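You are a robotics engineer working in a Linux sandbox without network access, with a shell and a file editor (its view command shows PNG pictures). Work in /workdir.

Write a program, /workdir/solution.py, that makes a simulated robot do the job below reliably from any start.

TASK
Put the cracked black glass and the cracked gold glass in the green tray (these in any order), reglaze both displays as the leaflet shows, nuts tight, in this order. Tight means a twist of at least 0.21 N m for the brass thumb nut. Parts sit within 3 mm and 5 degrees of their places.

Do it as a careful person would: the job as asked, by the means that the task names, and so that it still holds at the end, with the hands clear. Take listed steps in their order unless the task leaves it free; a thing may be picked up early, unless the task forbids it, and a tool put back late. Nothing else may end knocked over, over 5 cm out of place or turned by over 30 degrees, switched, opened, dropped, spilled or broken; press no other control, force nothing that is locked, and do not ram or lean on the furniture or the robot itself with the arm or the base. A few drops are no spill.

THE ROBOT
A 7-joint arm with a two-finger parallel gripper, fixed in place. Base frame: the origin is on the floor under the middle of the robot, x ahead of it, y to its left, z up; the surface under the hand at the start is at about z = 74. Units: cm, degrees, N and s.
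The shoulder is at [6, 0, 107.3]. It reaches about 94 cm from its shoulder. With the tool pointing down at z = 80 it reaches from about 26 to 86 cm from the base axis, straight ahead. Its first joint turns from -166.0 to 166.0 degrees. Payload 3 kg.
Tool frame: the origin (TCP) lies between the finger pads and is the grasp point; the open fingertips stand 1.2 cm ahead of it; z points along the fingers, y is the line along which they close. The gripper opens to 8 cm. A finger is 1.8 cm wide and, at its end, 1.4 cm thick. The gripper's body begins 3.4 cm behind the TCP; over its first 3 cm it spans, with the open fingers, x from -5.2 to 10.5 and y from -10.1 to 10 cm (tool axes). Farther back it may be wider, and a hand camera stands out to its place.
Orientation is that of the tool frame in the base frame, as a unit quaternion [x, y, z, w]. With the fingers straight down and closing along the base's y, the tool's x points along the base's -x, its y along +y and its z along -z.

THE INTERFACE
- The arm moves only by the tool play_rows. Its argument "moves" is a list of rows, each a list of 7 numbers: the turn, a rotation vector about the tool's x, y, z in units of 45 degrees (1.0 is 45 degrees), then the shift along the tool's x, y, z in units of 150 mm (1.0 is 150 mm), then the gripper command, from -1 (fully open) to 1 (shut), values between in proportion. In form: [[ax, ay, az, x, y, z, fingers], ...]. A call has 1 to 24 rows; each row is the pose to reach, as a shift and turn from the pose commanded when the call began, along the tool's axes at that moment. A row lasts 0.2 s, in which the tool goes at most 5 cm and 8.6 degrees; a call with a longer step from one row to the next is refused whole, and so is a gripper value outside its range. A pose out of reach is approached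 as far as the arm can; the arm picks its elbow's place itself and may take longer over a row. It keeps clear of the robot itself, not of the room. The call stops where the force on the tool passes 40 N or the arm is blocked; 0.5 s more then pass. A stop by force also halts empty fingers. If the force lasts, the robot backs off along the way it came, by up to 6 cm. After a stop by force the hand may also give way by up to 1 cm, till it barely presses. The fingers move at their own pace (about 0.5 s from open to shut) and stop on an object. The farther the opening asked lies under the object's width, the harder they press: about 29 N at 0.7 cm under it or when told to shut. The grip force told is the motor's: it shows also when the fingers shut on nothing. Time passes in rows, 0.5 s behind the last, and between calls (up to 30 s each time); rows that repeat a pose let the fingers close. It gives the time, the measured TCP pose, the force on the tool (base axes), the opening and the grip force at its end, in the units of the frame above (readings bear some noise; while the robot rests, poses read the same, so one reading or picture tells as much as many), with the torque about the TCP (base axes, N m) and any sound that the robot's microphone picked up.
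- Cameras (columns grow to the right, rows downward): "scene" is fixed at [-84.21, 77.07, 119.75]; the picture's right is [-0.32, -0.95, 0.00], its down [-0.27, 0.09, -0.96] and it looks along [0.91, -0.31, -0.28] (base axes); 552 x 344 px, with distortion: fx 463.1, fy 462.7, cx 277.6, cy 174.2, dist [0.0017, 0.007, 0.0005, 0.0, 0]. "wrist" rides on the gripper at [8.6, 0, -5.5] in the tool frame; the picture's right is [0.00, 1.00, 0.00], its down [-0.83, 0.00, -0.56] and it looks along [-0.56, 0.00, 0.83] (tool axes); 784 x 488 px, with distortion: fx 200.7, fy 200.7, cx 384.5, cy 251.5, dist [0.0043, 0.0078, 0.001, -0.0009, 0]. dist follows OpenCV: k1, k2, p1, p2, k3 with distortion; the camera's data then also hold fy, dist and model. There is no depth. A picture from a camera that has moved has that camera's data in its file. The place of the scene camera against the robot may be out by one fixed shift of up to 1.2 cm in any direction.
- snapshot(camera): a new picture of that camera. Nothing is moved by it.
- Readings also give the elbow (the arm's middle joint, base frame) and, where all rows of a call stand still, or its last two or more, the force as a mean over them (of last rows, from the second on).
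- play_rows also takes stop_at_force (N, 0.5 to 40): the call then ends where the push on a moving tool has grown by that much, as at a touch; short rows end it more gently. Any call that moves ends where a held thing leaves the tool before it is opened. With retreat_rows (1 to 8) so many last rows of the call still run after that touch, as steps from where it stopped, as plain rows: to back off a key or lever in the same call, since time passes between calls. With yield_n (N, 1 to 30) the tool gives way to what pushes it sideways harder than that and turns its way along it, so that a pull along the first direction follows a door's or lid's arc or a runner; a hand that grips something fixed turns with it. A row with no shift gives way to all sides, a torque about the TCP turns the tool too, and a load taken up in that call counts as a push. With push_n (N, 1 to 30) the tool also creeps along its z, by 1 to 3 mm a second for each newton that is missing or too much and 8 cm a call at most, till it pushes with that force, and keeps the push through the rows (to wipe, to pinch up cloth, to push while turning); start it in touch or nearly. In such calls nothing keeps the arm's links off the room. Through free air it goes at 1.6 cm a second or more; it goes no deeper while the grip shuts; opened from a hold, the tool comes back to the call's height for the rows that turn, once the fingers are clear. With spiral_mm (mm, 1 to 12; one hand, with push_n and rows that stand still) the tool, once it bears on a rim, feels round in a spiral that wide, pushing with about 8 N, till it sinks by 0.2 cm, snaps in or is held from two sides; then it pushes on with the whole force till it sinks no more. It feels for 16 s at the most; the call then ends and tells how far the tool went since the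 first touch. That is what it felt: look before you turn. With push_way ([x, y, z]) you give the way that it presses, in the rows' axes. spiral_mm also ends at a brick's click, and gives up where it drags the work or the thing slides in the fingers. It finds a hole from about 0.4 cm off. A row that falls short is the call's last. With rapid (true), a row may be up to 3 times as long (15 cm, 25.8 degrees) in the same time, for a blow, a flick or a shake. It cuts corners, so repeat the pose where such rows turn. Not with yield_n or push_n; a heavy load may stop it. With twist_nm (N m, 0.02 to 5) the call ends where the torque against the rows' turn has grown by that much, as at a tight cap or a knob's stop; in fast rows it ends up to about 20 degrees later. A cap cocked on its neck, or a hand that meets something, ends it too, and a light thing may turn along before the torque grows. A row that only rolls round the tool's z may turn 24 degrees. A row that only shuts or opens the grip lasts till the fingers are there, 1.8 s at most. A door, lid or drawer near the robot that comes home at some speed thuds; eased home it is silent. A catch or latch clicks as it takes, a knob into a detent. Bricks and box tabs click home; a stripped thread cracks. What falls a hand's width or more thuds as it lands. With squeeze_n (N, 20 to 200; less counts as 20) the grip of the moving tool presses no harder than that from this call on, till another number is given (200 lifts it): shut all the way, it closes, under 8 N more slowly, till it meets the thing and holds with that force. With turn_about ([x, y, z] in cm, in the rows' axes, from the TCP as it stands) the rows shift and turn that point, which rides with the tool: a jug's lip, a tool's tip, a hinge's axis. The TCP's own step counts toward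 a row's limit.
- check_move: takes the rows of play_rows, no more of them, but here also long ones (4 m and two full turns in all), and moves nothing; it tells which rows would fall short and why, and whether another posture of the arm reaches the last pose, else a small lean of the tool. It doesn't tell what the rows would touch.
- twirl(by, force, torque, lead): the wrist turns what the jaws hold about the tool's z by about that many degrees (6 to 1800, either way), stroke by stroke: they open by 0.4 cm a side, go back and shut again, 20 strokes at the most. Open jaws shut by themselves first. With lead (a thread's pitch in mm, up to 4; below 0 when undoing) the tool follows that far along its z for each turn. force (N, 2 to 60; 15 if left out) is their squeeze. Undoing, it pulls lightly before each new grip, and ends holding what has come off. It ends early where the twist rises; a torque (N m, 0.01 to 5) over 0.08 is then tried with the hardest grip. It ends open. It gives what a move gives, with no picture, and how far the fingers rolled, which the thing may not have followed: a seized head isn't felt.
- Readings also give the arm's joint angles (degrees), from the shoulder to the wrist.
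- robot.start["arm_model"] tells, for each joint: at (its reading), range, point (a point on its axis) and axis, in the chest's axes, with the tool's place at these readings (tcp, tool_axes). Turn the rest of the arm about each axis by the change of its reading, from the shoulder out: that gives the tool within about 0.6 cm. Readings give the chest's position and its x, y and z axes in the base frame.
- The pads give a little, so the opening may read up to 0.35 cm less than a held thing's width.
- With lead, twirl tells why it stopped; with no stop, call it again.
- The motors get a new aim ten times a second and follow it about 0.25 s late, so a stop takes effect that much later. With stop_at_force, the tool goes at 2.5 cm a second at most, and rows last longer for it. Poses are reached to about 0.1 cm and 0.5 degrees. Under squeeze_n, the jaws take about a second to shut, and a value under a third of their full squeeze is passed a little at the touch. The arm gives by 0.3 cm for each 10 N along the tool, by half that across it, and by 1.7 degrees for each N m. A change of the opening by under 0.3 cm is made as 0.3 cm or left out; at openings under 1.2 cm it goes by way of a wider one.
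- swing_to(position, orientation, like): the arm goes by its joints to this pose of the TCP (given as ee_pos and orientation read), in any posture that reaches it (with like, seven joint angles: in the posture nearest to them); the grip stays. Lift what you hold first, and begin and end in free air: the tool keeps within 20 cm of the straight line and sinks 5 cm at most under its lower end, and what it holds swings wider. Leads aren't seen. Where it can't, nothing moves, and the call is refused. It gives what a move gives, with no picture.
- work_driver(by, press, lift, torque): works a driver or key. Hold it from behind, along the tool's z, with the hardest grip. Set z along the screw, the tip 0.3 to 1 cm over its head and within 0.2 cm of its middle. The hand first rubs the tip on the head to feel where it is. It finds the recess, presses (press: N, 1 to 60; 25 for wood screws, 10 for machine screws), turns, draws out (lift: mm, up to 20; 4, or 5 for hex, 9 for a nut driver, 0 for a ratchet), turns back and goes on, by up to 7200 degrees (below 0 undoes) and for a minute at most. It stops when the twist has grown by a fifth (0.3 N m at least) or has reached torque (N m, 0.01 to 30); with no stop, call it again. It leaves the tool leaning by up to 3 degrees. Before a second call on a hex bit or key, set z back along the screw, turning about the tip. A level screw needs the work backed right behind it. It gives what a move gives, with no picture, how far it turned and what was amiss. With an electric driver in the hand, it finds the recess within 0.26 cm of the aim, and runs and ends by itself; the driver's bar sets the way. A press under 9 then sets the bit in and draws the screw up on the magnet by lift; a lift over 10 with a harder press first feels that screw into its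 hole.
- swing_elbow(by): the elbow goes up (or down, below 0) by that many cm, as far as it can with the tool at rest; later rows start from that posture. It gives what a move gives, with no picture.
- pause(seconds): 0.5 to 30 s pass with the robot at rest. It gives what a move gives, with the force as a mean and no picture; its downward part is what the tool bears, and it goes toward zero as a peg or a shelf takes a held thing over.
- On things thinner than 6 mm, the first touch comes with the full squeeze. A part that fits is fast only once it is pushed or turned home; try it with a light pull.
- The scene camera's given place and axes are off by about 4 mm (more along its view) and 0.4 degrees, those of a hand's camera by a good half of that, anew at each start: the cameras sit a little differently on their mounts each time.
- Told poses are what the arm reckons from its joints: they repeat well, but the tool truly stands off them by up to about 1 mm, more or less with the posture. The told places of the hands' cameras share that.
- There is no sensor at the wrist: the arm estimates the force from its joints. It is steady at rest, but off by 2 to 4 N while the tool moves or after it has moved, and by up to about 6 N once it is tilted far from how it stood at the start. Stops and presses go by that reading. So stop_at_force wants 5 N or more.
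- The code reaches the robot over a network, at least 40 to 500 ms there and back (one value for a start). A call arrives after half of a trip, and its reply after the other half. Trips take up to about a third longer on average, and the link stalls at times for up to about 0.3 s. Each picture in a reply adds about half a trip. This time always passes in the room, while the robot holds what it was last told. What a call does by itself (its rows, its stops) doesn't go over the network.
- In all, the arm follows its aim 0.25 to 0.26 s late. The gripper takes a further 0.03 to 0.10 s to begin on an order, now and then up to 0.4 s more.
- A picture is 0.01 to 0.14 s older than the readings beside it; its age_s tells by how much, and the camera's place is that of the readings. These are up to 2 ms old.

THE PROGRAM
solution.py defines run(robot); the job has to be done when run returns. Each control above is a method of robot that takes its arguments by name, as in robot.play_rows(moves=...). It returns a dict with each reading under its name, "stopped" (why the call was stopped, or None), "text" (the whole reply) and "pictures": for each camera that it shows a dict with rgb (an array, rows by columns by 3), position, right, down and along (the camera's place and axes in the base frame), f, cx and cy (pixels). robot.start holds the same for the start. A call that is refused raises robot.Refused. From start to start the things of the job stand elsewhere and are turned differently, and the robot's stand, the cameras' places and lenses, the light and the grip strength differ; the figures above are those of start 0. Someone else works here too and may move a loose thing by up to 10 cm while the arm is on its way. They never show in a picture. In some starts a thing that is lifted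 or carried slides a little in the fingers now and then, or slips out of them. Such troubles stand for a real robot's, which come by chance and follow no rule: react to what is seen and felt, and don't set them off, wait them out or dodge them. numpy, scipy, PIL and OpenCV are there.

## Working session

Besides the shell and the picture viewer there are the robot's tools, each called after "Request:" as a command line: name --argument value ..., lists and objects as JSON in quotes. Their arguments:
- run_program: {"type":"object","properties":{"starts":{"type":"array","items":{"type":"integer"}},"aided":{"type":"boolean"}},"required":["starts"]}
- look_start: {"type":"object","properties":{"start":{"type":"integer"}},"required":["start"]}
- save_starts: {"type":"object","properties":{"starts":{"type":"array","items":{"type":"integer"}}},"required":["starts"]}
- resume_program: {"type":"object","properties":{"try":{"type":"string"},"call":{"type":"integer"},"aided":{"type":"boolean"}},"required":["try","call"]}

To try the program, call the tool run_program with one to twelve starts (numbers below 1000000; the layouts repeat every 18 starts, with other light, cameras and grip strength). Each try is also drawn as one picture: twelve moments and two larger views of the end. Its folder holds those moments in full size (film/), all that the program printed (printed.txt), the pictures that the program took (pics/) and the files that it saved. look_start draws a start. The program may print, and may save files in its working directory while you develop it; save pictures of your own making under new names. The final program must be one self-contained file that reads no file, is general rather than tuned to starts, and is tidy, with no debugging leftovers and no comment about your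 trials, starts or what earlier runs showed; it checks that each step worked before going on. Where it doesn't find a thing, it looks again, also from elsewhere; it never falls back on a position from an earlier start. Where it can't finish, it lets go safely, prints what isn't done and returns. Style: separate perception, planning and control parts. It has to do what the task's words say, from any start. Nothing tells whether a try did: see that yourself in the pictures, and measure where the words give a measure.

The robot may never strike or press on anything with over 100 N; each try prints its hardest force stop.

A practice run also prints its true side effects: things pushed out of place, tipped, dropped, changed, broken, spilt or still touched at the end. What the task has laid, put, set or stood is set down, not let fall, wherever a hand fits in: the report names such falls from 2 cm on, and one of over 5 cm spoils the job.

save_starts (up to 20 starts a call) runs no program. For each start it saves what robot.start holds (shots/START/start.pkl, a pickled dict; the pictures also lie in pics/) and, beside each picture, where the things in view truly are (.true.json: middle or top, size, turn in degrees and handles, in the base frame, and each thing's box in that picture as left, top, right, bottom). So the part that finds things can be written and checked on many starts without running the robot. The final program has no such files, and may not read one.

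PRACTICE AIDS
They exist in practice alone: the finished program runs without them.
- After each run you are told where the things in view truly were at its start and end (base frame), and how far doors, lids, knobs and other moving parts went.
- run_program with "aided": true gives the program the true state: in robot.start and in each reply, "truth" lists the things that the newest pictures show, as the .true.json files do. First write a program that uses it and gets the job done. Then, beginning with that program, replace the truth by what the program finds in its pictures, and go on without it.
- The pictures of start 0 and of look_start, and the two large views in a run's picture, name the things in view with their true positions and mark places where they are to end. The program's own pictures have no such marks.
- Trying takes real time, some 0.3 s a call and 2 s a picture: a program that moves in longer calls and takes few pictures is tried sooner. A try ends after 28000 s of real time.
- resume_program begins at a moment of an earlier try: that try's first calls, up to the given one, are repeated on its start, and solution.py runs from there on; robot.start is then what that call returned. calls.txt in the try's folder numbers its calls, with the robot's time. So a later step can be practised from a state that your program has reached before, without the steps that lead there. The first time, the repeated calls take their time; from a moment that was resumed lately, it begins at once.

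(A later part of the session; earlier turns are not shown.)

```bash
cd /workdir && cat src/d_planning.py
```

```text
# ============================================================================
# Planning
# ============================================================================

POINTING_DOWN = motion([0, 0, 0, 0, 180, 0])
FINGERTIPS = 1.2                  # ahead of the TCP
WRIST_TURN = (-108.0, 203.0)      # the tool's heading, counted from the arm's own direction
WRIST_BEHIND, WRIST_ASIDE, WRIST_REACH = 20.7, 8.8, 71.2
HAND = np.vstack([grid((-3.3, 3.3), (-10.1, 10.1), -3.4, 1.5), grid((-5.2, 10.5), (-3, 3), -3.4, 1.5)])
ARM = np.vstack([HAND[HAND[:, 0] < -3] - [0, 0, depth] for depth in (1.5, 3, 5)]
                + [grid((-7, 7), (-7, 7), z, 3.5) for z in (-10, -18, -28)])
LEANS = (0, 6, 12, 18, 24, 30, -6, -12, -18)
RELEASE_GAP = 0.3                 # between each finger and a part that is let go
HIGHEST_RELEASE = 1.3             # over a seat, where the fingers cannot go lower
LONGEST_DRAG = 12
LEANING = 8                       # the tilt from which a part is taken to lean on something
FREE_BENCH = (-45, -18), (36, 30)                 # its corners in the mould's frame


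def tool_pose(x, y, z, heading, pitch=0.0, roll=0.0):
    """The tool pointing down, with its camera looking towards `heading`."""
    return pose(x, y, z, heading) @ motion([0, 0, 0, roll, pitch, 0]) @ POINTING_DOWN


def heading_of(tool):
    return yaw_of(tool @ POINTING_DOWN)


def at_height(frame, z):
    return raised(frame, z - frame[2, 3])


class Kinematics:
    """What the arm can reach, and the way between two poses that its wrist allows."""

    def __init__(self, start):
        self.shoulder = np.add(start["chest position"], start["arm_model"]["point"][0])

    def bearing(self, tool):
        wrist = tool[:3, 3] - WRIST_BEHIND * tool[:3, 2] - self.shoulder
        return np.degrees(np.arctan2(wrist[1], wrist[0]))

    def wrist_turn(self, tool, near=np.mean(WRIST_TURN)):
        return near + wrap(heading_of(tool) - self.bearing(tool) - near)

    def slack(self, tool):
        """How many cm the arm could stretch or fold farther; below 0 if a pose is out of reach."""
        to_flange = tool[:3, 3] - WRIST_BEHIND * tool[:3, 2] - self.shoulder
        axial = to_flange @ tool[:3, 2]
        radial = np.sqrt(to_flange @ to_flange - axial ** 2) - WRIST_ASIDE
        return min(WRIST_REACH - np.hypot(axial, radial), radial - 15)

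    def reaches(self, tool):
        return self.slack(tool) > 0 and WRIST_TURN[0] < self.wrist_turn(tool) < WRIST_TURN[1]

    def strain(self, tool):
        """A cost for a pose near the arm's limits; infinite if it, or the way down to it, is out of reach."""
        if not (self.reaches(tool) and self.reaches(raised(tool, 6))):
            return np.inf
        turn = self.wrist_turn(tool)
        return abs(turn - 20) / 60 + 0.5 * max(turn - 185, 0) + 8 * max(1.0 - self.slack(tool), 0)

    def path(self, start, wrist_turn, targets, stride):
        """Poses along straight lines through the targets, at most `stride` cm apart."""
        def numbers(tool, turn):
            lean = tool[:3, :3] @ tool_pose(0, 0, 0, heading_of(tool))[:3, :3].T
            return np.r_[tool[:3, 3], Rotation.from_matrix(lean).as_rotvec(degrees=True),
                         self.bearing(tool) + turn]

        wrist_turn = self.wrist_turn(start, wrist_turn)
        waypoints = [numbers(start, wrist_turn)]
        for target in targets:
            turn = self.wrist_turn(target, wrist_turn)
            if abs(turn - wrist_turn) > 20:
                turn = self.wrist_turn(target)
            wrist_turn, change = turn, numbers(target, turn) - waypoints[-1]
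            count = max(1, int(np.ceil(max(np.linalg.norm(change[:3]) / stride,
                                           np.hypot(np.linalg.norm(change[3:6]), change[6]) / 7.5))))
            strides = np.r_[0.35, 0.7, np.ones(count - 1), 0.7, 0.35] if count > 2 else np.ones(count)
            waypoints += list(waypoints[-1] + np.outer(np.cumsum(strides) / strides.sum(), change))
        return [motion(w[:6]) @ tool_pose(0, 0, 0, w[6]) for w in waypoints[1:]]


class Relief:
    """The top faces of all that the hand must not touch, over a level floor."""

    def __init__(self, bodies, floor):
        frames = np.array([place @ middle for place, faces in bodies for middle, _ in faces]).reshape(-1, 4, 4)
        frames[:, :3, 2] = (0, 0, 1)
        self.inverses = np.linalg.inv(frames)
        self.halves = np.array([halves for _, faces in bodies for _, halves in faces]).reshape(-1, 2)
        self.floor = floor

    def clearances(self, points, margin=0.0):
        """How far each point can sink before it meets a face that is widened by a margin."""
        local = self.inverses[:, :3, :3] @ points.T + self.inverses[:, :3, 3:]
        over = (abs(local[:, :2]) < self.halves[..., None] + margin).all(1)
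        return np.minimum(local[:, 2].min(0, where=over, initial=np.inf), points[:, 2] - self.floor)

    def room(self, points, margin=0.0):
        return self.clearances(points, margin).min(initial=np.inf)

    def emerged(self, kind, frame):
        """A tilted pose, raised by as much as its lower half dips into what lies under it."""
        points = transform(frame, kind.underside)
        room = self.clearances(points[points[:, 2] < frame[2, 3]])
        return raised(frame, -room.min(where=room > -0.35, initial=0.0))

    def bed(self, kind, frame):
        """The pose in which a part comes to rest on what lies under it."""
        room = self.clearances(transform(frame, kind.underside))
        under = room > -0.35
        if not under.any():
            return frame
        plane = np.c_[np.ones(under.sum()), kind.underside[under, :2]]
        sink, along_x, along_y = linprog([-1, 0, 0], plane, room[under], bounds=[(-9, 9), (-1, 1), (-1, 1)]).x
        return raised(frame, -sink) @ motion([0, 0, 0, *np.degrees([-along_y, along_x]), 0])

    def slide(self, kind, frame, way):
        """The poses of a part, cm by cm, as it is dragged till it is stopped; and whether it grazes anything."""
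        core = (abs(kind.underside[:, :2]) < np.array(kind.size[:2]) / 2 - 0.5).all(1)
        for _ in range(LONGEST_DRAG):
            points = transform(frame, kind.underside)
            free = self.clearances(points) > -0.15
            if any(self.room(points[free & core] + [*share * way, 0]) < -0.15 for share in (0.25, 0.5, 0.75, 1)):
                return
            frame = self.bed(kind, pose(*way) @ frame)
            yield frame, self.room(transform(frame, kind.underside), 0.25) < -0.35


def joined(first, second):
    """Whether two pedestals belong to one rest."""
    return any(apart(first @ pose(side * REST_PITCH), second) < 1.2 for side in (1, -1))


def finger_points(narrowest, widest):
    """Points on the undersides of the fingers as they move between two openings."""
    back = widest / 2 + 1.4
    finger = np.vstack([grid((-0.9, 0.9), (narrowest / 2, back), FINGERTIPS, 0.45),
                        grid((-1.1, 1.1), (back, back + 1.5), -0.8, 0.6)])
    return np.vstack([finger, finger * [1, -1, 1]])


@dataclass(eq=False)
class Part:
    kind: Kind
    pose: np.ndarray
    hold: np.ndarray = None       # its pose in the tool's frame, while it is in the hand
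    host: "Part" = None           # the tray or the mould, once it is in its place there
    handled: bool = False         # whether it has been in the hand
    misses: list = field(default_factory=list)    # tool poses at which it could not be taken
    drags: list = field(default_factory=list)     # directions in which it has been dragged

    def tool_for(self, goal, height=0.0):
        """The pose of the tool that holds it this high over a goal."""
        return raised(goal, height) @ np.linalg.inv(self.hold)


@dataclass
class Seat:
    """Where a part is to end, and how it gets there."""
    host: Part                    # the tray or the mould
    place: np.ndarray             # in the frame of the host
    guided: float                 # the height over the seat from which guides surround it
    slack: tuple = (0.3, 0.27)    # how far its corners may end off: sideways and upwards
    studded: bool = False         # whether the way down over studs may have to be felt for
    walled: bool = False          # whether a part can be led in along a wall
    symmetry: float = 360.0       # the turn after which any part lies as well in it

    @property
    def pose(self):
        return self.host.pose @ self.place

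    def poses(self, kind):
        return [self.pose @ pose(yaw=turn) for turn in np.arange(0, 360, min(kind.symmetry, self.symmetry))]

    def nearest(self, kind, frame):
        return min(self.poses(kind), key=lambda goal: kind.displacement(goal, frame))

    def holds(self, kind, frame, lift=0.0):
        """Whether a part at this pose is in the seat, or no more than `lift` over it."""
        goal = self.nearest(kind, frame)
        rise = kind.rise(goal, frame)
        return (not kind.righting and kind.displacement(goal, frame) < self.slack[0]
                and -0.6 < rise.min() and rise.max() < self.slack[1] + lift)


class TraySeat(Seat):
    def holds(self, kind, frame, lift=0.0):
        """Whether a part lies anywhere inside the tray."""
        corners = transform(np.linalg.solve(self.host.pose, frame), kind.corners)
        return (abs(corners) < (TRAY.size[0] / 2, TRAY.size[1] / 2, 2.0 + lift)).all()


@dataclass
class Grasp:
    tool: np.ndarray              # in the part's frame
    opening: float                # of the fingers on their way down
    roll: float                   # by which the fingers will turn the part as they shut
    cost: float


@dataclass
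class Stroke:
    """The fingertips move a part sideways, to bring it where it can be taken."""
    tool: np.ndarray              # as they begin
    opening: float
    shift: np.ndarray
    bearing: bool = True          # whether they bear on its top; if not, they push its end


class Planner:
    """Chooses how the hand goes about a part, given what lies round it."""

    def __init__(self, relief, mould, kinematics):
        self.relief, self.mould, self.kinematics = relief, mould, kinematics

    def awkwardness(self, tool):
        """A cost for a hand that is near the arm's limits, or far out from where the bench is known to be free."""
        distance = np.linalg.norm(transform(tool, HAND) - self.mould[:3, 3], axis=1).max()
        return self.kinematics.strain(tool) + 0.5 * max(distance - 30, 0)

    def shortfall(self, tool, span, gap, clearance):
        """How far the tool has to stay over a pose for open fingers to keep clear, and what that costs."""
        hand = self.relief.room(transform(tool, HAND), 0.8) - 0.5
        fingers = [self.relief.room(transform(tool, finger_points(span + 2 * margin, span + 2 * gap)), margin)
                   for margin in (0.08, 0.4)]
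        needed, wanted = (max(0.0, clearance - min(room, hand)) for room in fingers)
        return needed, 10 * needed + 8 * min(wanted - needed, 1.0)

    def release(self, kind, tool):
        """How far over a pose the tool lets go, and what that costs."""
        height, cost = self.shortfall(tool, kind.grip.span, RELEASE_GAP, 0.1)
        return height, cost + self.kinematics.strain(tool) if height < HIGHEST_RELEASE else np.inf

    def goal(self, part, goals):
        """Of equally good poses for a part in the hand, the one that the arm suits best, or None."""
        costs = [self.release(part.kind, part.tool_for(goal))[1] for goal in goals]
        return goals[np.argmin(costs)] if np.isfinite(min(costs)) else None

    def grasp(self, part, goals, least=np.inf):
        """The best way, under a cost of `least`, to hold a part both where it lies and at a goal; or None.

        The fingers go as deep as there is room for, so that a part may slide in them and still be held.
        For a thin part they bear lightly on what it lies on.
        """
        kind, best = part.kind, None
        grip, thickness = kind.grip, kind.size[2]
        clearance = min(0.15, thickness - 0.4)
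        for roll, lean, offset, heading in product(grip.rolls, LEANS, grip.offsets, grip.headings):
            cost = (1.5 if lean < 0 else 1.0) * abs(lean) + 1.5 * abs(roll) + 0.5 * offset ** 2 - 0.4 * offset
            if cost >= least:
                continue
            tool = (part.pose @ pose(yaw=heading) @ tool_pose(offset, 0, grip.tips, 0, lean)
                    @ motion([0, 0, 0, roll, 0, 0]) @ pose(z=-FINGERTIPS))
            cost += self.awkwardness(tool)
            cost += 10 * sum(np.linalg.norm(step_between(miss, tool)) < 4 for miss in part.misses)
            if cost >= least:
                continue
            leaning, rolling = abs(np.sin(np.radians([lean, roll])))
            span = grip.span + thickness * rolling
            options = [(*self.shortfall(tool, span, gap, clearance), gap) for gap in (0.7, 0.45, 0.25)]
            rise, crowding, gap = min(options, key=lambda option: option[1] - 5 * option[2])
            if grip.tips + rise - clearance - 0.9 * leaning + span / 2 * rolling > 0.65 * thickness:
                continue
            cost += crowding + 5 * (0.7 - gap)
            held, squared = np.linalg.solve(part.pose, raised(tool, rise)), roll if thickness > 1 else 0
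            if cost < least:
                cost += min((self.release(kind, goal @ held @ motion([0, 0, 0, -squared, 0, 0]))[1]
                             for goal in goals), default=np.inf)
            if cost < least:
                best, least = Grasp(held, span + 2 * gap, squared, cost), cost
        return best

    def shift(self, part, goals):
        """The stroke that frees a part, or None. One that is wedged would jam if the fingers bore on it."""
        across, along = part.kind.ranges
        sides = (transform(part.pose, grid((x, x), along, 0, 0.5)) for x in across)
        wedged = tilt_of(part.pose) > LEANING and all(self.relief.room(side, 0.5) < 0 for side in sides)
        return self.push(part, goals) if wedged else self.drag(part, goals)

    def push(self, part, goals):
        """The stroke that pushes a part by one end till the other can be taken, or None."""
        kind, best, least = part.kind, None, np.inf
        for turn, length in product((0, 180), (1.5, 2.5, 3.5, 4.5)):
            frame = part.pose @ pose(yaw=turn)
            way, end = levelled(frame)[:2, 1], kind.size[1] / 2
            ahead = transform(frame, grid((-2, 2), (end, end + length + 0.5), 0, 0.5))
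            grasp = self.relief.room(ahead) > -0.3 and self.grasp(Part(kind, pose(*length * way) @ part.pose), goals)
            for side, reach in ((90, 0.9), (0, 1.4), (180, 1.4)) if grasp else ():
                tool = tool_pose(*transform(frame, (0, -end - reach - 0.6, 0)), yaw_of(frame) + side)
                tools = [pose(*way * s, FINGERTIPS - 0.5) @ tool for s in np.linspace(0, length + 0.6, 6)]
                cost = grasp.cost + self.awkwardness(tools[0]) + length
                if cost < least and self.clear(tools, 0):
                    best, least = Stroke(tools[0], 0, way * (length + 0.6), bearing=False), cost
        return best

    def drag(self, part, goals):
        """The stroke that drags a part to where it lies flat and is easy to take, or None."""
        kind, best, least = part.kind, None, 140.0
        for way in map(unit, yaw_of(part.pose) + np.arange(0, 360, 22.5)):
            outlay = 12 * sum(way @ tried > 0.8 for tried in part.drags) - 20 * way @ part.pose[:2, 2]
            frames, costs = [part.pose], [np.inf]
            for frame, grazes in self.relief.slide(kind, part.pose, way):
                frames.append(frame)
                outlay += 1.5 + 5 * grazes
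                if outlay >= least or self.overhang(frame) > self.overhang(part.pose):
                    break
                grasp = tilt_of(frame) < 3 and self.grasp(Part(kind, frame), goals, least - outlay)
                costs.append(grasp.cost if grasp else np.inf)
                total = outlay + min(max(costs[-margin:]) + 12 * (3 - margin) for margin in (1, 2, 3))
                if total < least:
                    strokes = (self.stroke(kind, frames, lead * way) for lead in (0, 2, 3.5, 4.5))
                    stroke = next(filter(None, strokes), None)
                    if stroke is None:
                        break
                    best, least = stroke, total
        return best

    def overhang(self, frame):
        """How far a pose lies outside the stretch of bench that is known to be free."""
        place = np.linalg.solve(self.mould, frame)[:2, 3]
        return abs(place - place.clip(*FREE_BENCH)).max()

    def stroke(self, kind, frames, lead):
        """How the hand follows a part through some poses, bearing on it so far from its middle; or None."""
        opening, slope, spot = max(kind.grip.span / 2 - 0.7, 0), frames[0][:2, 2], lead @ frames[0][:2, :2]
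        if (abs(spot) > np.maximum(np.array(kind.size[:2]) / 2 - 1, 0.3)).any():
            return None
        tops = [transform(frame, (*spot, kind.size[2])) for frame in frames]
        ways = [[tool_pose(x, y, z + FINGERTIPS, heading) for x, y, z in tops] for heading in range(0, 360, 15)]
        costs = [max(map(self.awkwardness, (tools[0], tools[-1]))) + 20 * abs(slope @ tools[0][:2, 1])
                 + sum(self.shortfall(tool, opening, 0, 0)[1] for tool in tools) if self.clear(tools, opening)
                 else np.inf for tools in ways]
        tools = ways[np.argmin(costs)]
        return Stroke(tools[0], opening, tops[-1][:2] - tops[0][:2]) if np.isfinite(min(costs)) else None

    def clear(self, tools, opening):
        return all(self.shortfall(tool, opening, 0, 0)[0] == 0 for tool in tools)

    def perches(self, kind, pedestals):
        """The best few poses on some pedestals in which a part can be turned upright."""
        def cost(perch):
            tools = [raised(tool, height) for turn in turns_at(kind, perch) for tool in turn for height in (0, 1)]
            outwards = wrap(heading_of(tools[0]) - self.kinematics.bearing(tools[0])) if tools else 0
            if (not kind.righting.outwards[0] < outwards < kind.righting.outwards[1]
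                    or self.relief.room(transform(perch, kind.underside)) < -0.1
                    or not all(map(self.kinematics.reaches, tools))
                    or any(self.relief.room(transform(tool, ARM), 0.3) < 0 for tool in tools)
                    or any(self.shortfall(tool, kind.righting.span, 0.5, 0)[0] > 0 for tool in tools)):
                return np.inf
            grips = [perch @ tool_pose(0, 0, kind.grip.tips + FINGERTIPS, kind.grip.headings[0] + turn)
                     for turn in (0, 180)]
            release = min(self.release(kind, tool)[1] + self.awkwardness(tool) for tool in grips)
            return release + abs(abs(outwards) - 80) / 20

        perches = [top @ pose(yaw=yaw) @ kind.righting.perch for top in pedestals for yaw in range(0, 360, 15)]
        costs = [cost(perch) for perch in perches]
        return [perches[k] for k in np.argsort(costs)[:3] if np.isfinite(costs[k])]


def turns_at(kind, perch):
    """The poses of the tool in each of the turns that bring a perched part upright."""
    place = perch @ np.linalg.inv(kind.righting.perch)
    return [[place @ tool_pose(x, 0, z, 0, lean) @ pose(z=-FINGERTIPS - 0.05) for x, z, lean in turn]
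            for turn in kind.righting.turns]


def slanted_way(kind, goal, rim, end):
    """Poses that dip one end of a flat part into its pocket, push it to the wall and level the part."""
    pivot = pose(0, end * kind.size[1] / 2)
    return [goal @ pose(0, end * y, rim + z) @ pivot @ motion([0, 0, 0, -end * slant, 0, 0]) @ np.linalg.inv(pivot)
            for y, z, slant in ((-0.2, 0.3, 3), (-0.2, -0.3, 3), (0.13, -0.3, 3), (0.13, -0.3, 0))]


def nudge(caught):
    """How far to aim off a seat, in its axes, after a part was caught at these poses against it."""
    pattern = [(0, 0), (0, 0), (1, 0), (-1, 0), (0, 0), (0, 1), (0, -1), (1, 1), (-1, -1)]
    downhill = sum(p[:2, 2] / np.linalg.norm(p[:2, 2]) for p in caught if tilt_of(p) > 1.2)
    return 0.06 * (np.clip(downhill, -2, 2) + np.array(pattern[len(caught) % len(pattern)]))


def pocket(near_bar, far_bar, x, z):
    """The middle of the pocket between two guide bars that face each other."""
    near, far = transform(near_bar, (x, 0.2, 0)), transform(far_bar, (-x, 0.2, 0))
    along = far - near
    return pose(*(near + far)[:2] / 2, z, np.degrees(np.arctan2(-along[0], along[1])))
```

```bash
cd /workdir && sed -n 1,330p src/e_control.py
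```

```text
# ============================================================================
# Control
# ============================================================================

class Unfinished(Exception):
    """A step of the job cannot be done."""


class Arm:
    """Moves the tool to poses in the base frame and takes pictures with its camera.

    Each move returns why the robot stopped early, or None.
    """
    WIDEST = 8.0

    def __init__(self, robot):
        self.robot = robot
        self.reading = robot.start
        self.kinematics = Kinematics(robot.start)
        self.calibration = Calibration()
        self.mount = np.linalg.solve(self.tool, camera_pose(robot.start["pictures"]["wrist"]))
        self.asked_opening = self.WIDEST
        self.aim = self.tool      # the pose that the robot was last told; its rows count from there

    @property
    def tool(self):
        turn = Rotation.from_quat(self.reading["orientation"]).as_rotvec(degrees=True)
        return motion(np.r_[self.reading["ee_pos"], turn])

    @property
    def opening(self):
        return self.reading["grip_width"]

    def play(self, poses, **options):
        fingers = 1 - 2 * self.asked_opening / self.WIDEST
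        for first in range(0, len(poses), 24):
            batch = poses[first:first + 24]
            steps = [step_between(self.aim, p) for p in batch]
            rows = [[*map(float, s[3:] / 45), *map(float, s[:3] / 15), float(fingers)] for s in steps]
            self.reading = self.robot.play_rows(moves=rows, **options)
            lag = step_between(batch[-1], self.tool)
            shift, turn = np.linalg.norm(lag.reshape(2, 3), axis=1)
            followed = shift < 0.14 and turn < 0.7 and not self.reading["stopped"]
            self.aim = batch[-1] @ motion(0.3 * lag) if followed else self.tool
            if self.reading["stopped"] or shift > 1.5 or turn > 3:
                return self.reading["stopped"] or "the arm fell short"
        return None

    def route(self, *targets, stride=4.5):
        return self.kinematics.path(self.tool, -self.reading["joint angles"][6], targets, stride)

    def move(self, *targets, stride=4.5):
        poses = self.route(*targets, stride=stride)
        return self.play(poses + poses[-1:] * 2)

    def travel(self, target, ceiling, stride=4.5):
        """Go up to the height `ceiling`, across, and gently down to a pose."""
        start = self.tool
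        over = at_height(target, max(ceiling, target[2, 3]))
        if apart(start, target) < 1.5 and np.linalg.norm(step_between(start, target)[3:]) < 8:
            return self.move(at_height(target, max(start[2, 3], target[2, 3])), target, stride=1.5)
        stopped = self.move(at_height(start, max(ceiling, start[2, 3])), over, stride=stride)
        return stopped or (self.move(target, stride=1.5) if over[2, 3] > target[2, 3] else None)

    def settle(self, target):
        """Take out what is left of the way to a pose, in hops too long for the motors to ignore."""
        for _ in range(3):
            error = step_between(self.tool, target)
            if np.linalg.norm(error[:3]) < 0.04 and np.linalg.norm(error[3:]) < 0.2:
                break
            stopped = self.move(raised(target, 0.3), raised(target, 0.3), target, stride=1.0)
            if stopped:
                return stopped
        return None

    def lower(self, target, force=7.0, stride=0.24):
        """Go slowly to a pose nearby; a touch ends the move."""
        start = self.tool
        step = step_between(start, target)
        count = max(1, int(np.linalg.norm(step[:3]) / stride))
        poses = [start @ motion(step * k / count) for k in range(1, count + 1)]
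        return self.play(poses + [target] * 2, stop_at_force=force)

    def feel_way_down(self):
        """Press lightly and circle, till what is held finds its studs and sinks."""
        return self.play([self.aim] * 3, push_n=6, spiral_mm=2, push_way=[float(-z) for z in self.tool[2, :3]])

    def rub(self, shift):
        """Move sideways while pressing lightly down."""
        return self.play([pose(*shift * k / 24) @ self.aim for k in range(1, 25)], push_n=6, stop_at_force=15)

    def lift(self, height):
        return self.move(raised(self.tool, height), stride=1.0)

    def set_opening(self, opening):
        self.asked_opening = float(np.clip(opening, 0, self.WIDEST))
        return self.play([self.aim] * 3)

    def twirl(self, angle, squeeze, torque, pitch):
        self.reading = self.robot.twirl(by=float(angle), force=squeeze, torque=torque, lead=10 * pitch)
        self.aim, self.asked_opening = self.tool, self.opening
        return self.reading["stopped"]

    def squeeze(self, force):
        """Shut the jaws with a force, as far as they are strong enough."""
        self.asked_opening = 0.0
        self.play([self.aim] * 8, squeeze_n=force)
        corrected = force * force / max(self.reading["gripper_force"], 1.0)
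        self.play([self.aim] * 5, squeeze_n=float(min(corrected, 200)))

    def resists_turning(self, force):
        """Turn a many-sided thing; returns whether it stays while the jaws ride up over its corners."""
        start, opening = self.tool, self.asked_opening
        self.squeeze(force)
        readings = [self.opening]
        for angle in range(5, 70, 5):
            if self.play([start @ pose(yaw=angle)] * 3):
                break
            readings.append(self.opening)
        self.set_opening(opening)
        return max(readings - np.minimum.accumulate(readings)) > 0.045

    def look(self):
        shot = self.robot.snapshot(camera="wrist")["pictures"]["wrist"]
        picture = Picture(shot, self.calibration, self.tool @ self.mount)
        picture.cover_gripper(self.tool, self.opening)
        return picture


# How far a pose may be off, in the part's axes: lying flat at a known height, lying anyhow, after a fall.
FLAT = (0.5, 0.5, 0.04, 0.1, 0.1, 3.0)
ANYHOW = (0.5, 0.5, 0.3, 3.0, 3.0, 3.0)
FALLEN = (1.0, 1.0, 1.0, 12.0, 12.0, 6.0)
CONVINCING, CERTAIN = 0.5, 0.65   # merits of a sighting that is believed, and of one that ends a search


class Bench:
    """What is known of the things on the bench; carries the camera round to find out."""
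    # Tool poses in the mould's frame, as the arguments of tool_pose.
    CALIBRATION_VIEWS = [(0, 3, 14, 90), (-10, 4, 12, 90), (-3, 0, 11, 180), (-6, 0, 15, 180, 22),
                         (10, 4, 12, 90), (3, 0, 11, 5), (0, 7, 14, 90, 25),
                         (-5, 3, 13, 90, 0, 22), (5, 3, 13, 90, 0, -22)]
    SURVEYS = [[(28, -8, 24, 90), (0, -8, 24, 90), (-30, -8, 24, 90)],
               [(-36, 0, 20, 110), (-20, -14, 20, 70), (-12, 5, 20, 90),
                (12, 5, 20, 90), (16, -14, 20, 110), (28, 0, 20, 70)]]
    EXTENT = (54, 33)             # of the bench round the mould
    LOOSE_KINDS = (TRAY, NEW_GLASS, PAD, GOLD_GLASS, BAR, NUT, PLATE, BLACK_GLASS)

    def __init__(self, arm):
        self.arm = arm
        self.fixture = Part(MOULD, pose())
        self.leaflets = []
        self.pedestals = []       # the tops of those on which flat parts are supplied
        self.parts = []

    @property
    def mould(self):
        return self.fixture.pose

    @property
    def surface(self):
        return self.mould @ pose(z=-BASE_HEIGHT)

    def relief(self, without=None, floor=0.0):
        bodies = [(leaflet, LEAFLET.faces) for leaflet in self.leaflets]
        bodies += [(top, PEDESTAL.faces) for top in self.pedestals]
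        bodies += [(pose(*(first + second)[:3, 3] / 2, yaw_of(first)), REST_LINK)
                   for first, second in combinations(self.pedestals, 2) if joined(first, second)]
        bodies += [(part.pose, part.kind.faces) for part in [self.fixture, *self.parts]
                   if part is not without and part.hold is None]
        return Relief(bodies, self.surface[2, 3] + floor)

    def planner(self, without=None):
        return Planner(self.relief(without), self.mould, self.arm.kinematics)

    @property
    def load(self):
        """The part in the hand, or None."""
        return next((part for part in self.parts if part.hold is not None), None)

    def go_to(self, target):
        """Bring the tool to a pose, over all that lies on the way, and no higher than that takes."""
        arm, load = self.arm, self.load
        riders = [finger_points(*sorted([arm.opening, arm.asked_opening])), HAND + [0, 0, 0.5]]
        if load:
            riders.append(transform(load.hold, grid(*load.kind.ranges, -0.6, 1.5)))
        relief, riders = self.relief(floor=TALLEST_PART), np.vstack(riders)
        route = [arm.tool, *arm.route(at_height(target, arm.tool[2, 3]), stride=1.5)]
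        room = min(relief.room(transform(tool, riders), 1.0) for tool in route)
        return arm.travel(target, arm.tool[2, 3] - room + (0.6 if load else 1.5), 3.0 if load else 4.5)

    def look(self):
        """A picture in which what the hand holds, and what the pedestals hide, is disregarded."""
        picture, load = self.arm.look(), self.load
        for top in self.pedestals:
            picture.cover(transform(top, PEDESTAL.corners), 1, top[2, 3] - 1.2)
        if load:
            picture.cover(transform(self.arm.tool @ load.hold, load.kind.corners))
        return picture

    def view(self, tool):
        """A picture from a pose, or as near to it as the arm reaches."""
        inwards = (self.arm.kinematics.shoulder - tool[:3, 3]) * [1, 1, 0]
        for share in np.arange(0, 0.4, 0.03):
            nearer = pose(*share * inwards) @ tool
            if self.arm.kinematics.reaches(nearer):
                self.go_to(nearer)
                break
        return self.look()

    def views_of(self, place, stands=((-4, 90), (4, 90))):
        """Pictures of a place and what is round it, each from so far to its side and with such a heading."""
        x, y, _ = np.linalg.solve(self.mould, place)[:3, 3]
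        return [self.view(self.mould @ tool_pose(np.clip(x, -45, 28) + side, np.clip(y + 1, -19, 14), 13, heading))
                for side, heading in stands]

    def survey(self, views):
        return [self.view(self.mould @ tool_pose(*view)) for view in views]

    def under(self, place):
        """The spot of the bench under a pose."""
        return self.surface @ pose(*np.linalg.solve(self.mould, place)[:2, 3])

    def find_mould(self):
        """Find the mould and calibrate the wrist camera on it."""
        for picture in self.distant_pictures():
            score, guess = search(EMPTY_MOULD, [picture], pose(30, 0, BENCH_HEIGHT + BASE_HEIGHT),
                                  (55, 80), count=1, scale=2.0)[0]
            if score < 0.3:
                continue
            self.fixture.pose = guess
            self.arm.move(at_height(self.arm.tool, max(self.arm.tool[2, 3], guess[2, 3] + 24)))
            sightings = detect(EMPTY_MOULD, [self.view(guess @ tool_pose(0, 3, 22, 90))], guess, (10, 10),
                               (0, -3, 3), (1, 1, 1, 0.01, 0.01, 3))
            if not sightings or sightings[0].merit < 0.4:
                continue
            self.fixture.pose = levelled(sightings[0].pose)
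            sighting = calibrate(self.arm.calibration, self.survey(self.CALIBRATION_VIEWS), self.mould)
            if sighting.support > 0.6:
                self.fixture.pose = sighting.pose
                return
        raise Unfinished("the bonding mould was not found")

    def distant_pictures(self):
        yield self.arm.look()
        yield Picture(self.arm.robot.start["pictures"]["scene"], Calibration())
        for bearing in (30, -30, 80, -80):
            self.arm.travel(pose(yaw=bearing) @ tool_pose(42, 0, BENCH_HEIGHT + 34, 0), BENCH_HEIGHT + 34)
            yield self.arm.look()

    def take_stock(self):
        pictures = self.survey(self.SURVEYS[0])
        matches = search(LEAFLET, pictures, self.surface @ pose(-15, 25), (70, 12),
                         turns=np.arange(-21, 22, 1.5), count=6, scale=2.0)
        for score, leaflet in matches:
            if score > 0.25 and all(apart(leaflet, other) > 36 for other in self.leaflets):
                self.leaflets.append(fit(LEAFLET, leaflet, pictures, (0.01, 0.5, 0.01, 0.01, 0.01, 2)).pose)
        for kind in self.LOOSE_KINDS:
            sightings = detect(kind, pictures, self.surface, self.EXTENT, (kind.height,), FLAT)
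            for sighting in self.unexplained(sightings, pictures, CONVINCING)[:kind.count]:
                self.enter(kind, sighting.pose, pictures)

    def enter(self, kind, frame, pictures):
        """Add a part to the stock, and with it what it is supplied on; a ribbon shows which way round."""
        part = Part(kind, frame)
        self.parts.append(part)
        supplied = at_height(levelled(frame), self.surface[2, 3] + kind.height)
        if abs(kind.rise(frame, supplied)).max() < 0.6:
            part.pose = supplied
            if kind in (GOLD_GLASS, BLACK_GLASS):
                part.pose = max(supplied, supplied @ pose(yaw=180),
                                key=lambda glass: judge(DISPLAY, glass @ DISPLAY_UNDER_GLASS, pictures).merit)
                self.enter(DISPLAY, part.pose @ DISPLAY_UNDER_GLASS, pictures)
            elif kind.height:
                self.pedestals.append(supplied)
        return part

    def unexplained(self, sightings, pictures, least_merit, sought=None):
        """The sightings that lie in free space and that no known part accounts for; the best first."""
        def buried(sighting):
            bodies = [(leaflet, LEAFLET.faces) for leaflet in self.leaflets]
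            bodies += [(self.mould, MOULD.faces[:1])] if sighting.kind.grip else []
            return Relief(bodies, self.surface[2, 3]).room(transform(sighting.pose, sighting.kind.corners), -0.7) < -1

        def accounts_for(part, sighting):
            return (sighting.kind.grip and apart(sighting.pose, part.pose) < 0.6 * min(sighting.kind.size[:2])
                    and fit(part.kind, part.pose, pictures, FLAT, WIDELY).merit > sighting.merit - 0.1)

        known = [part for part in self.parts if part.kind.grip and part is not sought and part.hold is None]
        clear = [s for s in sightings if s.merit > least_merit * (1.25 if s.kind in (TEETH_UP, TEETH_DOWN) else 1.0)]
        return [s for s in sorted(clear, key=lambda s: -s.merit)
                if not buried(s) and not any(accounts_for(part, s) for part in known)]

    def recognise(self, kind, pictures, area, extent, least_merit, sought):
        """Sightings of a part, however it may lie."""
        sightings = detect(kind, pictures, area, extent, (kind.height,), FLAT)
        for posture in POSTURES.get(kind.name, [kind]) if kind.grip else ():
            sightings += detect(posture, pictures, area, extent, range(5), FALLEN, posture.tumbles)
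        return self.unexplained(sightings, pictures, least_merit, sought)

    def searches(self, near):
        """Pictures, with the area that they cover: round the pose `near` first, then all over the bench."""
        if near is not None:
            yield self.views_of(near), self.under(near), (15, 15)
        for views in self.SURVEYS:
            yield self.survey(views), self.surface, self.EXTENT

    def look_for(self, kind, near=None, sought=None):
        """A sighting of a part, confirmed from three sides. A display's plain back is looked for last."""
        examined, sightings = [], []
        for pictures, area, extent in self.searches(near):
            hints = self.recognise(kind, pictures, area, extent, 0.6 * CONVINCING, sought)
            for hint in islice((h for h in hints if all(apart(h.pose, place) > 2 for place in examined)), 3):
                examined.append(hint.pose)
                close = self.views_of(hint.pose, ((0, 150), (0, 90), (0, 30)))
                sightings += self.recognise(kind, close, self.under(hint.pose), (4, 4), CONVINCING, sought)
                if any(sighting.merit > CERTAIN for sighting in sightings):
                    return max(sightings, key=lambda s: s.merit)
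        if sightings:
            return max(sightings, key=lambda s: s.merit)
        if kind is DISPLAY and sought and sought.handled:
            return self.look_for(FLIPPED_DISPLAY, near, sought)
        raise Unfinished(f"the {kind.name} was not found")

    def find(self, kind, near):
        """The waiting part of a kind that lies nearest to a pose."""
        waiting = [part for part in self.parts if part.kind is kind and not part.host]
        if waiting:
```

```bash
cd /workdir && sed -n 330,649p src/e_control.py; cat src/f_job.py
```

```text
        if waiting:
            return min(waiting, key=lambda part: apart(part.pose, near))
        sighting = self.look_for(kind)
        return self.enter(sighting.kind, sighting.pose, sighting.pictures)

    def find_again(self, part):
        """Find a part that has fallen or been moved. A bar that seems to have swapped its ends has rolled over."""
        sighting = self.look_for(DISPLAY if part.kind is FLIPPED_DISPLAY else part.kind, part.pose, part)
        swapped = part.handled and part.kind in END_FOR_END and sighting.pose[:2, 0] @ part.pose[:2, 0] < 0
        part.kind = END_FOR_END[sighting.kind] if swapped else sighting.kind
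        if part.kind.name == NEW_GLASS.name:
            part.kind = FLIPPED_GLASS if part.handled and sighting.lacks(KEY_MARKS) else NEW_GLASS
        part.pose = sighting.pose @ pose(yaw=180 * swapped)
        part.pose = self.settled(part)[0]

    def settled(self, part):
        """A part's pose, level on what is under it if it lies about so; and how far that may be off."""
        relief = self.relief(part)
        if tilt_of(part.pose) > LEANING:
            return relief.emerged(part.kind, part.pose), ANYHOW
        bed = relief.bed(part.kind, part.pose)
        flat = tilt_of(bed) < 1 and abs(part.kind.rise(part.pose, bed)).max() < 0.35
        return (bed, FLAT) if flat else (part.pose, ANYHOW)

    def refresh(self, part, pictures):
        """Correct the pose of a part that is in view; returns by how much, or None if it is not there."""
        guess, spread = self.settled(part)
        kinds = POSTURES[NUT.name] if part.kind.name == NUT.name else [part.kind]
        sighting = max((fit(kind, guess, pictures, spread, WIDELY) for kind in kinds),
                       key=lambda s: s.merit + 0.05 * (s.kind is part.kind))
        if sighting.merit < 0.8 * CONVINCING:
            return None
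        before, part.kind, part.pose = part.pose, sighting.kind, sighting.pose
        if tilt_of(part.pose) > LEANING:
            part.pose = self.settled(part)[0]
        return np.linalg.norm(step_between(before, part.pose)[:3])

    def review_rest(self, near):
        """Measure anew a rest by a pose, on the bare pedestal that shows best; rests stand loose."""
        close = [top for top in self.pedestals if apart(top, near) < 10]
        pictures = self.views_of(near) if close else []
        found = [(sighting, top) for top in close for sighting in detect(PEDESTAL, pictures, top, (3, 3), (0,), FLAT)]
        sighting, top = max(found, key=lambda pair: pair[0].merit, default=(None, None))
        if sighting and sighting.merit > CERTAIN:
            seen = np.linalg.solve(top, sighting.pose)
            change = top @ pose(*seen[:2, 3], yaw=wrap(yaw_of(seen), 180)) @ np.linalg.inv(top)
            self.pedestals = [change @ each if each is top or joined(top, each) else each for each in self.pedestals]

    def has_moved(self, host, picture):
        """Whether a picture tells against where the tray or the mould is thought to stand."""
        sighting = fit(host.kind, host.pose, [picture], FLAT, WIDELY)
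        return sighting.support < 0.17 or host.kind.displacement(host.pose, sighting.pose) > 0.5

    def locate(self, host):
        """Measure anew where the tray or the mould stands; what lies in it goes along."""
        guess = host.pose
        for _ in range(2):
            sighting = fit(host.kind, guess, self.views_of(guess), FLAT, WIDELY)
            if sighting.merit > 0.9 * CONVINCING:
                guess = sighting.pose
                break
            guess = self.look_for(host.kind, guess).pose
        if host.kind.displacement(host.pose, guess) > 0.1:
            change = at_height(levelled(guess), host.pose[2, 3]) @ np.linalg.inv(host.pose)
            for part in [host] + [part for part in self.parts if part.host is host]:
                part.pose = change @ part.pose


class Handler:
    """Picks parts up and sets them down, looking before and after each move that counts."""

    def __init__(self, arm, bench):
        self.arm, self.bench = arm, bench
        self.taken_at = None      # the pose of the part in the hand, and the tool's, as it was taken

    def transfer(self, part, seat):
        """Bring a part to its seat, from wherever it lies or falls."""
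        bench = self.bench
        for attempt in range(12):
            if (not part.kind.righting and self.pick(part, seat.poses(part.kind))
                    and self.place(part, seat) and self.check(part, seat)):
                break
            self.put_back()
            bench.find_again(part)
            bench.locate(seat.host)
            if not seat.holds(part.kind, part.pose):
                self.make_ready(part, seat)
            elif attempt or not bench.planner(part).grasp(part, seat.poses(part.kind)):
                break
        else:
            raise Unfinished(f"the {part.kind.name} could not be brought into its place")
        part.host = seat.host
        return part

    def make_ready(self, part, seat):
        """Shift or turn a stray part till it lies so that it can be taken."""
        for _ in range(6):
            planner, kind = self.bench.planner(part), part.kind
            goals = planner.perches(kind, self.bench.pedestals) if kind.righting else seat.poses(kind)
            if planner.grasp(part, goals) is None or len(part.misses) > 2:
                stroke = planner.shift(part, goals)
                if stroke is None:
                    return
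                self.shove(part, stroke)
            elif not kind.righting:
                return
            elif self.pick(part, goals):
                self.turn_over(part, goals)
            self.put_back()
            self.bench.find_again(part)

    def shove(self, part, stroke):
        """Drag or push a part, if it is still seen in its place when the fingers are over it."""
        arm, bench = self.arm, self.bench
        arm.asked_opening = stroke.opening
        change = None if bench.go_to(raised(stroke.tool, 4)) else bench.refresh(part, [arm.look()])
        if change is not None and change < 0.7 and not arm.move(raised(stroke.tool, 2.0), stride=1.0):
            if stroke.bearing:
                arm.lower(raised(stroke.tool, -0.5), force=5, stride=0.12)
                arm.rub(stroke.shift)
            elif not arm.lower(stroke.tool):
                arm.lower(pose(*stroke.shift) @ stroke.tool, force=10)
            part.pose = pose(*stroke.shift) @ part.pose
            part.drags.append(stroke.shift / np.linalg.norm(stroke.shift))
            part.misses.clear()
        arm.lift(4)
        bench.review_rest(part.pose)

    def turn_over(self, part, perches):
        """Set the part in the hand on a pedestal and roll it upright there."""
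        arm, bench, kind = self.arm, self.bench, part.kind
        perch = bench.planner().goal(part, perches) if self.measure_hold(part) else None
        if perch is None or not self.set_down(part, part.tool_for(perch, self.drop(part, perch))):
            return
        if not kind.righting.turns or bench.refresh(part, [arm.look()]) is None or part.kind is not kind:
            return
        span, turns = kind.righting.span, turns_at(kind, at_height(levelled(part.pose), perch[2, 3]))
        arm.asked_opening = span + 1.0
        bench.go_to(raised(turns[0][0], 2.5))
        for start, *way, end in turns:
            if not (arm.move(raised(start, 0.3), stride=1.0) or arm.settle(raised(start, 0.3)) or arm.lower(start)):
                arm.set_opening(span - 0.8)
                gripped = abs(arm.opening - span) < 0.45
                if gripped and not arm.move(raised(start, 0.8), *way, raised(end, 0.8), stride=1.0):
                    arm.lower(end, stride=0.12)
            arm.set_opening(span + 1.0)
        arm.move(raised(arm.tool, 4), tool_pose(*raised(arm.tool, 7)[:3, 3], heading_of(arm.tool)))

    def pick(self, part, goals):
        """Take a part so that it can be set down at one of the goals; returns whether it is in the hand."""
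        arm, bench, grip = self.arm, self.bench, part.kind.grip
        grasp, picture = self.approach(part, goals)
        if grasp is None:
            return False
        tool = part.pose @ grasp.tool
        over = raised(tool, 0.5 + part.kind.size[2] - min(grip.tips, 0))
        if not (arm.lower(over, force=10, stride=0.4) or arm.settle(over)):
            arm.lower(tool, force=10, stride=0.14)
        change = bench.refresh(part, [picture, arm.look()])
        part.misses.append(tool)
        if change is None or change > 0.35 or arm.tool[2, 3] > tool[2, 3] + 0.45:
            arm.lift(4)
            return False
        arm.set_opening(grip.span - 0.8)
        if abs(arm.opening - grip.span) > 0.45:
            self.let_go(part)
            return False
        self.taken_at, part.handled = (part.pose, arm.tool), True
        contact = arm.tool @ pose(z=0.8)
        part.hold = pose(z=0.8) @ motion([0, 0, 0, grasp.roll, 0, 0]) @ np.linalg.solve(contact, part.pose)
        part.hold[1, 3] = 0.0
        arm.lift(1)
        if self.holds(part):
            part.misses.clear()
        return part.hold is not None

    def approach(self, part, goals):
        """Bring the open fingers over a part; returns the grasp and the picture that confirms it."""
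        arm, bench, kind = self.arm, self.bench, part.kind
        for _ in range(4):
            grasp = bench.planner(part).grasp(part, goals)
            if grasp is None:
                break
            arm.asked_opening = grasp.opening
            if bench.go_to(raised(part.pose @ grasp.tool, 3.5 - min(kind.grip.tips, 0))):
                part.misses.append(part.pose @ grasp.tool)
                break
            picture = arm.look()
            change = bench.refresh(part, [picture])
            if change is None or part.kind is not kind:
                break
            if change < 0.3:
                return grasp, picture
        return None, None

    def holds(self, part):
        """Whether the part is still between the fingers; if not, it is taken to lie under them."""
        if part.hold is not None:
            part.pose = self.arm.tool @ part.hold
            if self.arm.opening < part.kind.grip.span - 0.5:
                print(f"The {part.kind.name} has slipped from the fingers.")
                part.hold = None
        return part.hold is not None

    def measure_hold(self, part):
        """See how the part sits in the fingers now; returns whether it still does."""
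        if not self.holds(part):
            return False
        tool = self.arm.tool
        contact = pose(*transform(tool, (0, 0, 0.4)), heading_of(tool))
        sighting = track(part.kind, part.pose, [self.arm.look()], contact)
        if sighting.merit > 0.6 * CONVINCING:
            part.hold, part.pose = np.linalg.solve(tool, sighting.pose), sighting.pose
        return True

    def carry(self, part, seat):
        """Bring the part in the hand over its seat; returns the pose it is to take there, or None."""
        bench = self.bench
        for located in (False, True):
            goal = bench.planner().goal(part, seat.poses(part.kind))
            if goal is None:
                return None
            bench.go_to(part.tool_for(goal, seat.guided + 2.0))
            if not self.measure_hold(part):
                return None
            if located or not bench.has_moved(seat.host, bench.look()):
                return goal
            bench.locate(seat.host)

    def place(self, part, seat):
        """Bring the part in the hand into its seat and let go of it; returns whether that was done."""
        arm = self.arm
        goal = self.carry(part, seat)
        if goal is None:
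            return False
        caught = []
        for _ in range(12):
            aim = goal @ pose(*nudge(caught))
            if not self.hover(part, aim, max(seat.guided, self.drop(part, aim)) + 0.3):
                return False
            drop = self.drop(part, aim)
            if drop > HIGHEST_RELEASE:
                return False
            if caught and seat.walled and drop < seat.guided - 0.3:
                self.lead_in(part, aim, seat.guided)
            arm.lower(part.tool_for(aim, drop))
            if seat.studded and self.holds(part) and part.pose[2, 3] > aim[2, 3] + drop + 0.25:
                arm.feel_way_down()
            if not self.measure_hold(part):
                return False
            if not seat.holds(part.kind, part.pose, drop + 0.06):
                caught.append(np.linalg.solve(goal, part.pose))
            elif drop < seat.guided or part.kind.displacement(goal, part.pose) < 0.3 * seat.slack[0]:
                self.let_go(part)
                return True
            arm.lift(max(goal[2, 3] + seat.guided + 0.6 - part.pose[2, 3], 0.6))
        return False

    def drop(self, part, goal):
        """How far over its goal the part is when the fingers can go no lower."""
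        return self.bench.planner().release(part.kind, part.tool_for(goal))[0]

    def hover(self, part, goal, height):
        """Hold the part exactly over a pose, by what the camera sees of it."""
        self.arm.move(part.tool_for(goal, height), stride=1.0)
        for _ in range(3):
            if not self.measure_hold(part):
                return False
            target = part.tool_for(goal, height)
            correction = np.linalg.norm(step_between(self.arm.tool, target)[:3])
            self.arm.settle(target)
            if correction < 0.2:
                break
        return self.holds(part)

    def lead_in(self, part, goal, rim):
        """Bring a flat part into a tight pocket, the end nearer to the fingers first."""
        end = np.copysign(1, np.linalg.inv(part.hold)[1, 3])
        over, dipped, pushed, level = map(part.tool_for, slanted_way(part.kind, goal, rim, end))
        if not (self.arm.move(over, stride=1.0) or self.arm.lower(dipped)):
            self.arm.move(pushed, level, stride=0.25)

    def let_go(self, part):
        self.arm.set_opening(max(self.arm.opening, part.kind.grip.span + 2 * RELEASE_GAP))
        part.hold = None
        clear = self.arm.tool @ pose(z=-2)
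        self.arm.move(clear, raised(clear, 2), stride=1.0)

    def set_down(self, part, tool):
        """Let go of the part in the hand at a pose of the tool; returns whether it got that far."""
        self.bench.go_to(raised(tool, 2.5))
        if not self.holds(part):
            return False
        self.arm.lower(tool, stride=0.14)
        self.holds(part)
        self.let_go(part)
        return True

    def put_back(self):
        """Set what is in the hand down where it was taken from."""
        part = self.bench.load
        if part and self.holds(part):
            origin, tool = self.taken_at
            shift = origin[:2, 3] - (tool @ part.hold)[:2, 3]
            self.set_down(part, pose(*shift) @ tool)

    def check(self, part, seat):
        """Whether a part that was let go lies in its seat."""
        arm, bench = self.arm, self.bench
        pictures, aside = [arm.look()], raised(arm.tool @ motion([1.5, 2.0, 0, 0, 0, 0]), 3)
        if bench.has_moved(seat.host, pictures[0]):
            bench.locate(seat.host)
        for last in (False, True):
            sighting = fit(part.kind, at_height(part.pose, seat.pose[2, 3]), pictures, ANYHOW)
            if sighting.merit > 0.8 * CONVINCING and seat.holds(part.kind, sighting.pose):
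                part.pose = sighting.pose
                return True
            if not last:
                pictures.append(bench.view(aside))
        return False


# ============================================================================
# The job
# ============================================================================

DISPLAY_Z, GLASS_Z, PAD_Z, PLATE_Z = 0.58, 0.78, 0.98, 1.45
PLATE_TOP = PLATE_Z + 0.8
NUT_Z = STUD_TOP - 0.5            # where a nut is let go, just over the start of the thread
THREAD_PITCH = 0.125
LAST_GAP = 0.13                   # over the plate, from where the nuts are tightened in small steps
TIGHTENING_TORQUE = 0.35          # N m; well over the 0.21 asked for, as the arm's sense of it is rough
RUNNING_SQUEEZE = 20              # N
TIGHTENING_SQUEEZE = 32           # N; the jaws ride over a nut's corners at about 0.012 N m for each N


class Job:
    def __init__(self, robot):
        self.arm = Arm(robot)
        self.bench = Bench(self.arm)
        self.handler = Handler(self.arm, self.bench)
        self.bars, self.nuts = [], []
        self.steps = [("find the mould and the parts", self.get_ready),
                      ("put the cracked glasses in the tray", self.scrap_glasses),
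                      ("lay the displays on their beds", self.lay_displays),
                      ("set the guide bars on their dowels", self.set_bars),
                      ("lay the new glasses", self.lay_glasses),
                      ("lay the press pads", self.lay_pads),
                      ("set the press plate over the studs", self.set_plate),
                      ("put the nuts on the studs", self.start_nuts),
                      ("run the nuts down", self.run_nuts_down),
                      ("tighten the nuts", self.tighten_nuts)]

    def install(self, kind, place, guides_top, **options):
        """Bring a part of a kind to its place in the mould."""
        seat = Seat(self.bench.fixture, place, guides_top - place[2, 3], **options)
        return self.handler.transfer(self.bench.find(kind, seat.pose), seat)

    def sides(self, kind):
        """The signs of x in the mould, the far one from the supply first: no part passes over its fellow."""
        supply = self.bench.find(kind, self.bench.mould)
        near = np.copysign(1, np.linalg.solve(self.bench.mould, supply.pose)[0, 3])
        return -near, near

    def get_ready(self):
        self.bench.find_mould()
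        self.bench.take_stock()

    def scrap_glasses(self):
        bench = self.bench
        tray = bench.find(TRAY, bench.mould)
        bench.locate(tray)
        for kind, x in ((GOLD_GLASS, 1.5), (BLACK_GLASS, -1.5)):
            seat = TraySeat(tray, pose(x, 0, 0.6), 2.0, (2.0, 1.2), symmetry=180)
            self.handler.transfer(bench.find(kind, bench.mould), seat)

    def lay_displays(self):
        for side in self.sides(DISPLAY):
            self.install(DISPLAY, pose(side * BED_X, 0, DISPLAY_Z), PIN_TOP, slack=(0.3, 0.16))

    def set_bars(self):
        self.bars = [self.install(BAR, pose(0, y, 0, yaw), DOWEL_TOP) for y, yaw in ((-BAR_Y, 0), (BAR_Y, 180))]

    def fill_pockets(self, kind, z):
        for side in self.sides(kind):
            near, far = (np.linalg.solve(self.bench.mould, bar.pose) for bar in self.bars)
            self.install(kind, pocket(near, far, side * BED_X, z), BAR.size[2], walled=True)

    def lay_glasses(self):
        self.fill_pockets(NEW_GLASS, GLASS_Z)

    def lay_pads(self):
        self.fill_pockets(PAD, PAD_Z)

    def set_plate(self):
        self.install(PLATE, pose(z=PLATE_Z), STUD_TOP, slack=(0.5, 0.35), studded=True)

    def start_nuts(self):
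        for side in self.sides(NUT):
            self.bench.locate(self.bench.fixture)
            place = pose(side * STUD_X, 0, NUT_Z)
            self.nuts.append(self.install(NUT, place, STUD_TOP, slack=(1.2, 0.3), studded=True))

    def straddle(self, nut):
        """Bring the open fingers round a nut on its stud; returns how far it stands over the plate."""
        arm, bench = self.arm, self.bench
        arm.set_opening(NUT.grip.span + 1.4)
        if apart(arm.tool, nut.pose) > 1:
            bench.locate(bench.fixture)
        stud = bench.mould @ pose(np.sign(np.linalg.solve(bench.mould, nut.pose)[0, 3]) * STUD_X)
        above = tool_pose(*stud[:2, 3], stud[2, 3] + STUD_TOP + 3, 0)
        above = tool_pose(*above[:3, 3], arm.kinematics.bearing(above) + 70)
        bench.go_to(above)
        picture = arm.look()
        guesses = [stud @ pose(z=z, yaw=yaw) for z in np.arange(PLATE_TOP, NUT_Z, 0.3) for yaw in (0, 15)]
        sighting = max((fit(NUT, guess, [picture], (0.02, 0.02, 0.5, 0.3, 0.3, 8)) for guess in guesses),
                       key=lambda s: s.merit)
        if sighting.merit < 0.6 * CONVINCING:
            return None
        nut.pose = sighting.pose
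        tool = at_height(above, nut.pose[2, 3] + 0.45 + FINGERTIPS)
        arm.settle(raised(tool, 0.5))
        arm.lower(tool)
        return nut.pose[2, 3] - stud[2, 3] - PLATE_TOP

    def gap_under(self, nut):
        for _ in range(3):
            gap = self.straddle(nut)
            if gap is not None:
                return gap
            self.bench.locate(self.bench.fixture)
        raise Unfinished("a nut is not seen on its stud")

    def run_nuts_down(self):
        """Always turn the higher nut: one that bears on the plate alone would lever the other off its thread."""
        gaps = dict.fromkeys(self.nuts, np.inf)
        for _ in range(12):
            nut = max(gaps, key=gaps.get)
            if gaps[nut] < LAST_GAP + 0.06:
                break
            angle = np.clip(360 * (self.gap_under(nut) - LAST_GAP) / THREAD_PITCH, 30, 900)
            stopped = self.arm.twirl(angle, RUNNING_SQUEEZE, TIGHTENING_TORQUE, THREAD_PITCH)
            gaps[nut] = self.gap_under(nut) - (0.3 if stopped else 0.0)
        if max(gaps.values()) > 0.45:
            raise Unfinished("a nut does not run down its stud")

    def tighten_nuts(self):
        """Tighten the nuts by turns, till neither gives any more."""
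        arm, firm = self.arm, 0
        for nut in self.nuts[::-1] * 12:
            self.gap_under(nut)
            arm.twirl(150, TIGHTENING_SQUEEZE, TIGHTENING_TORQUE, THREAD_PITCH)
            firm = firm + 1 if self.gap_under(nut) < 0.3 and arm.resists_turning(TIGHTENING_SQUEEZE) else 0
            if firm == 3:
                return
        raise Unfinished("the nuts do not come tight")

    def withdraw(self):
        self.handler.put_back()
        self.arm.set_opening(max(self.arm.asked_opening, self.arm.opening + 0.6))
        self.arm.lift(10)


def run(robot):
    job = Job(robot)
    for index, (_, step) in enumerate(job.steps):
        try:
            step()
        except (Unfinished, robot.Refused) as trouble:
            print(f"Stopped: {trouble}. Not done: " + "; ".join(name for name, _ in job.steps[index:]) + ".")
            break
    else:
        print("Both displays are reglazed and the nuts are tight.")
    job.withdraw()
```

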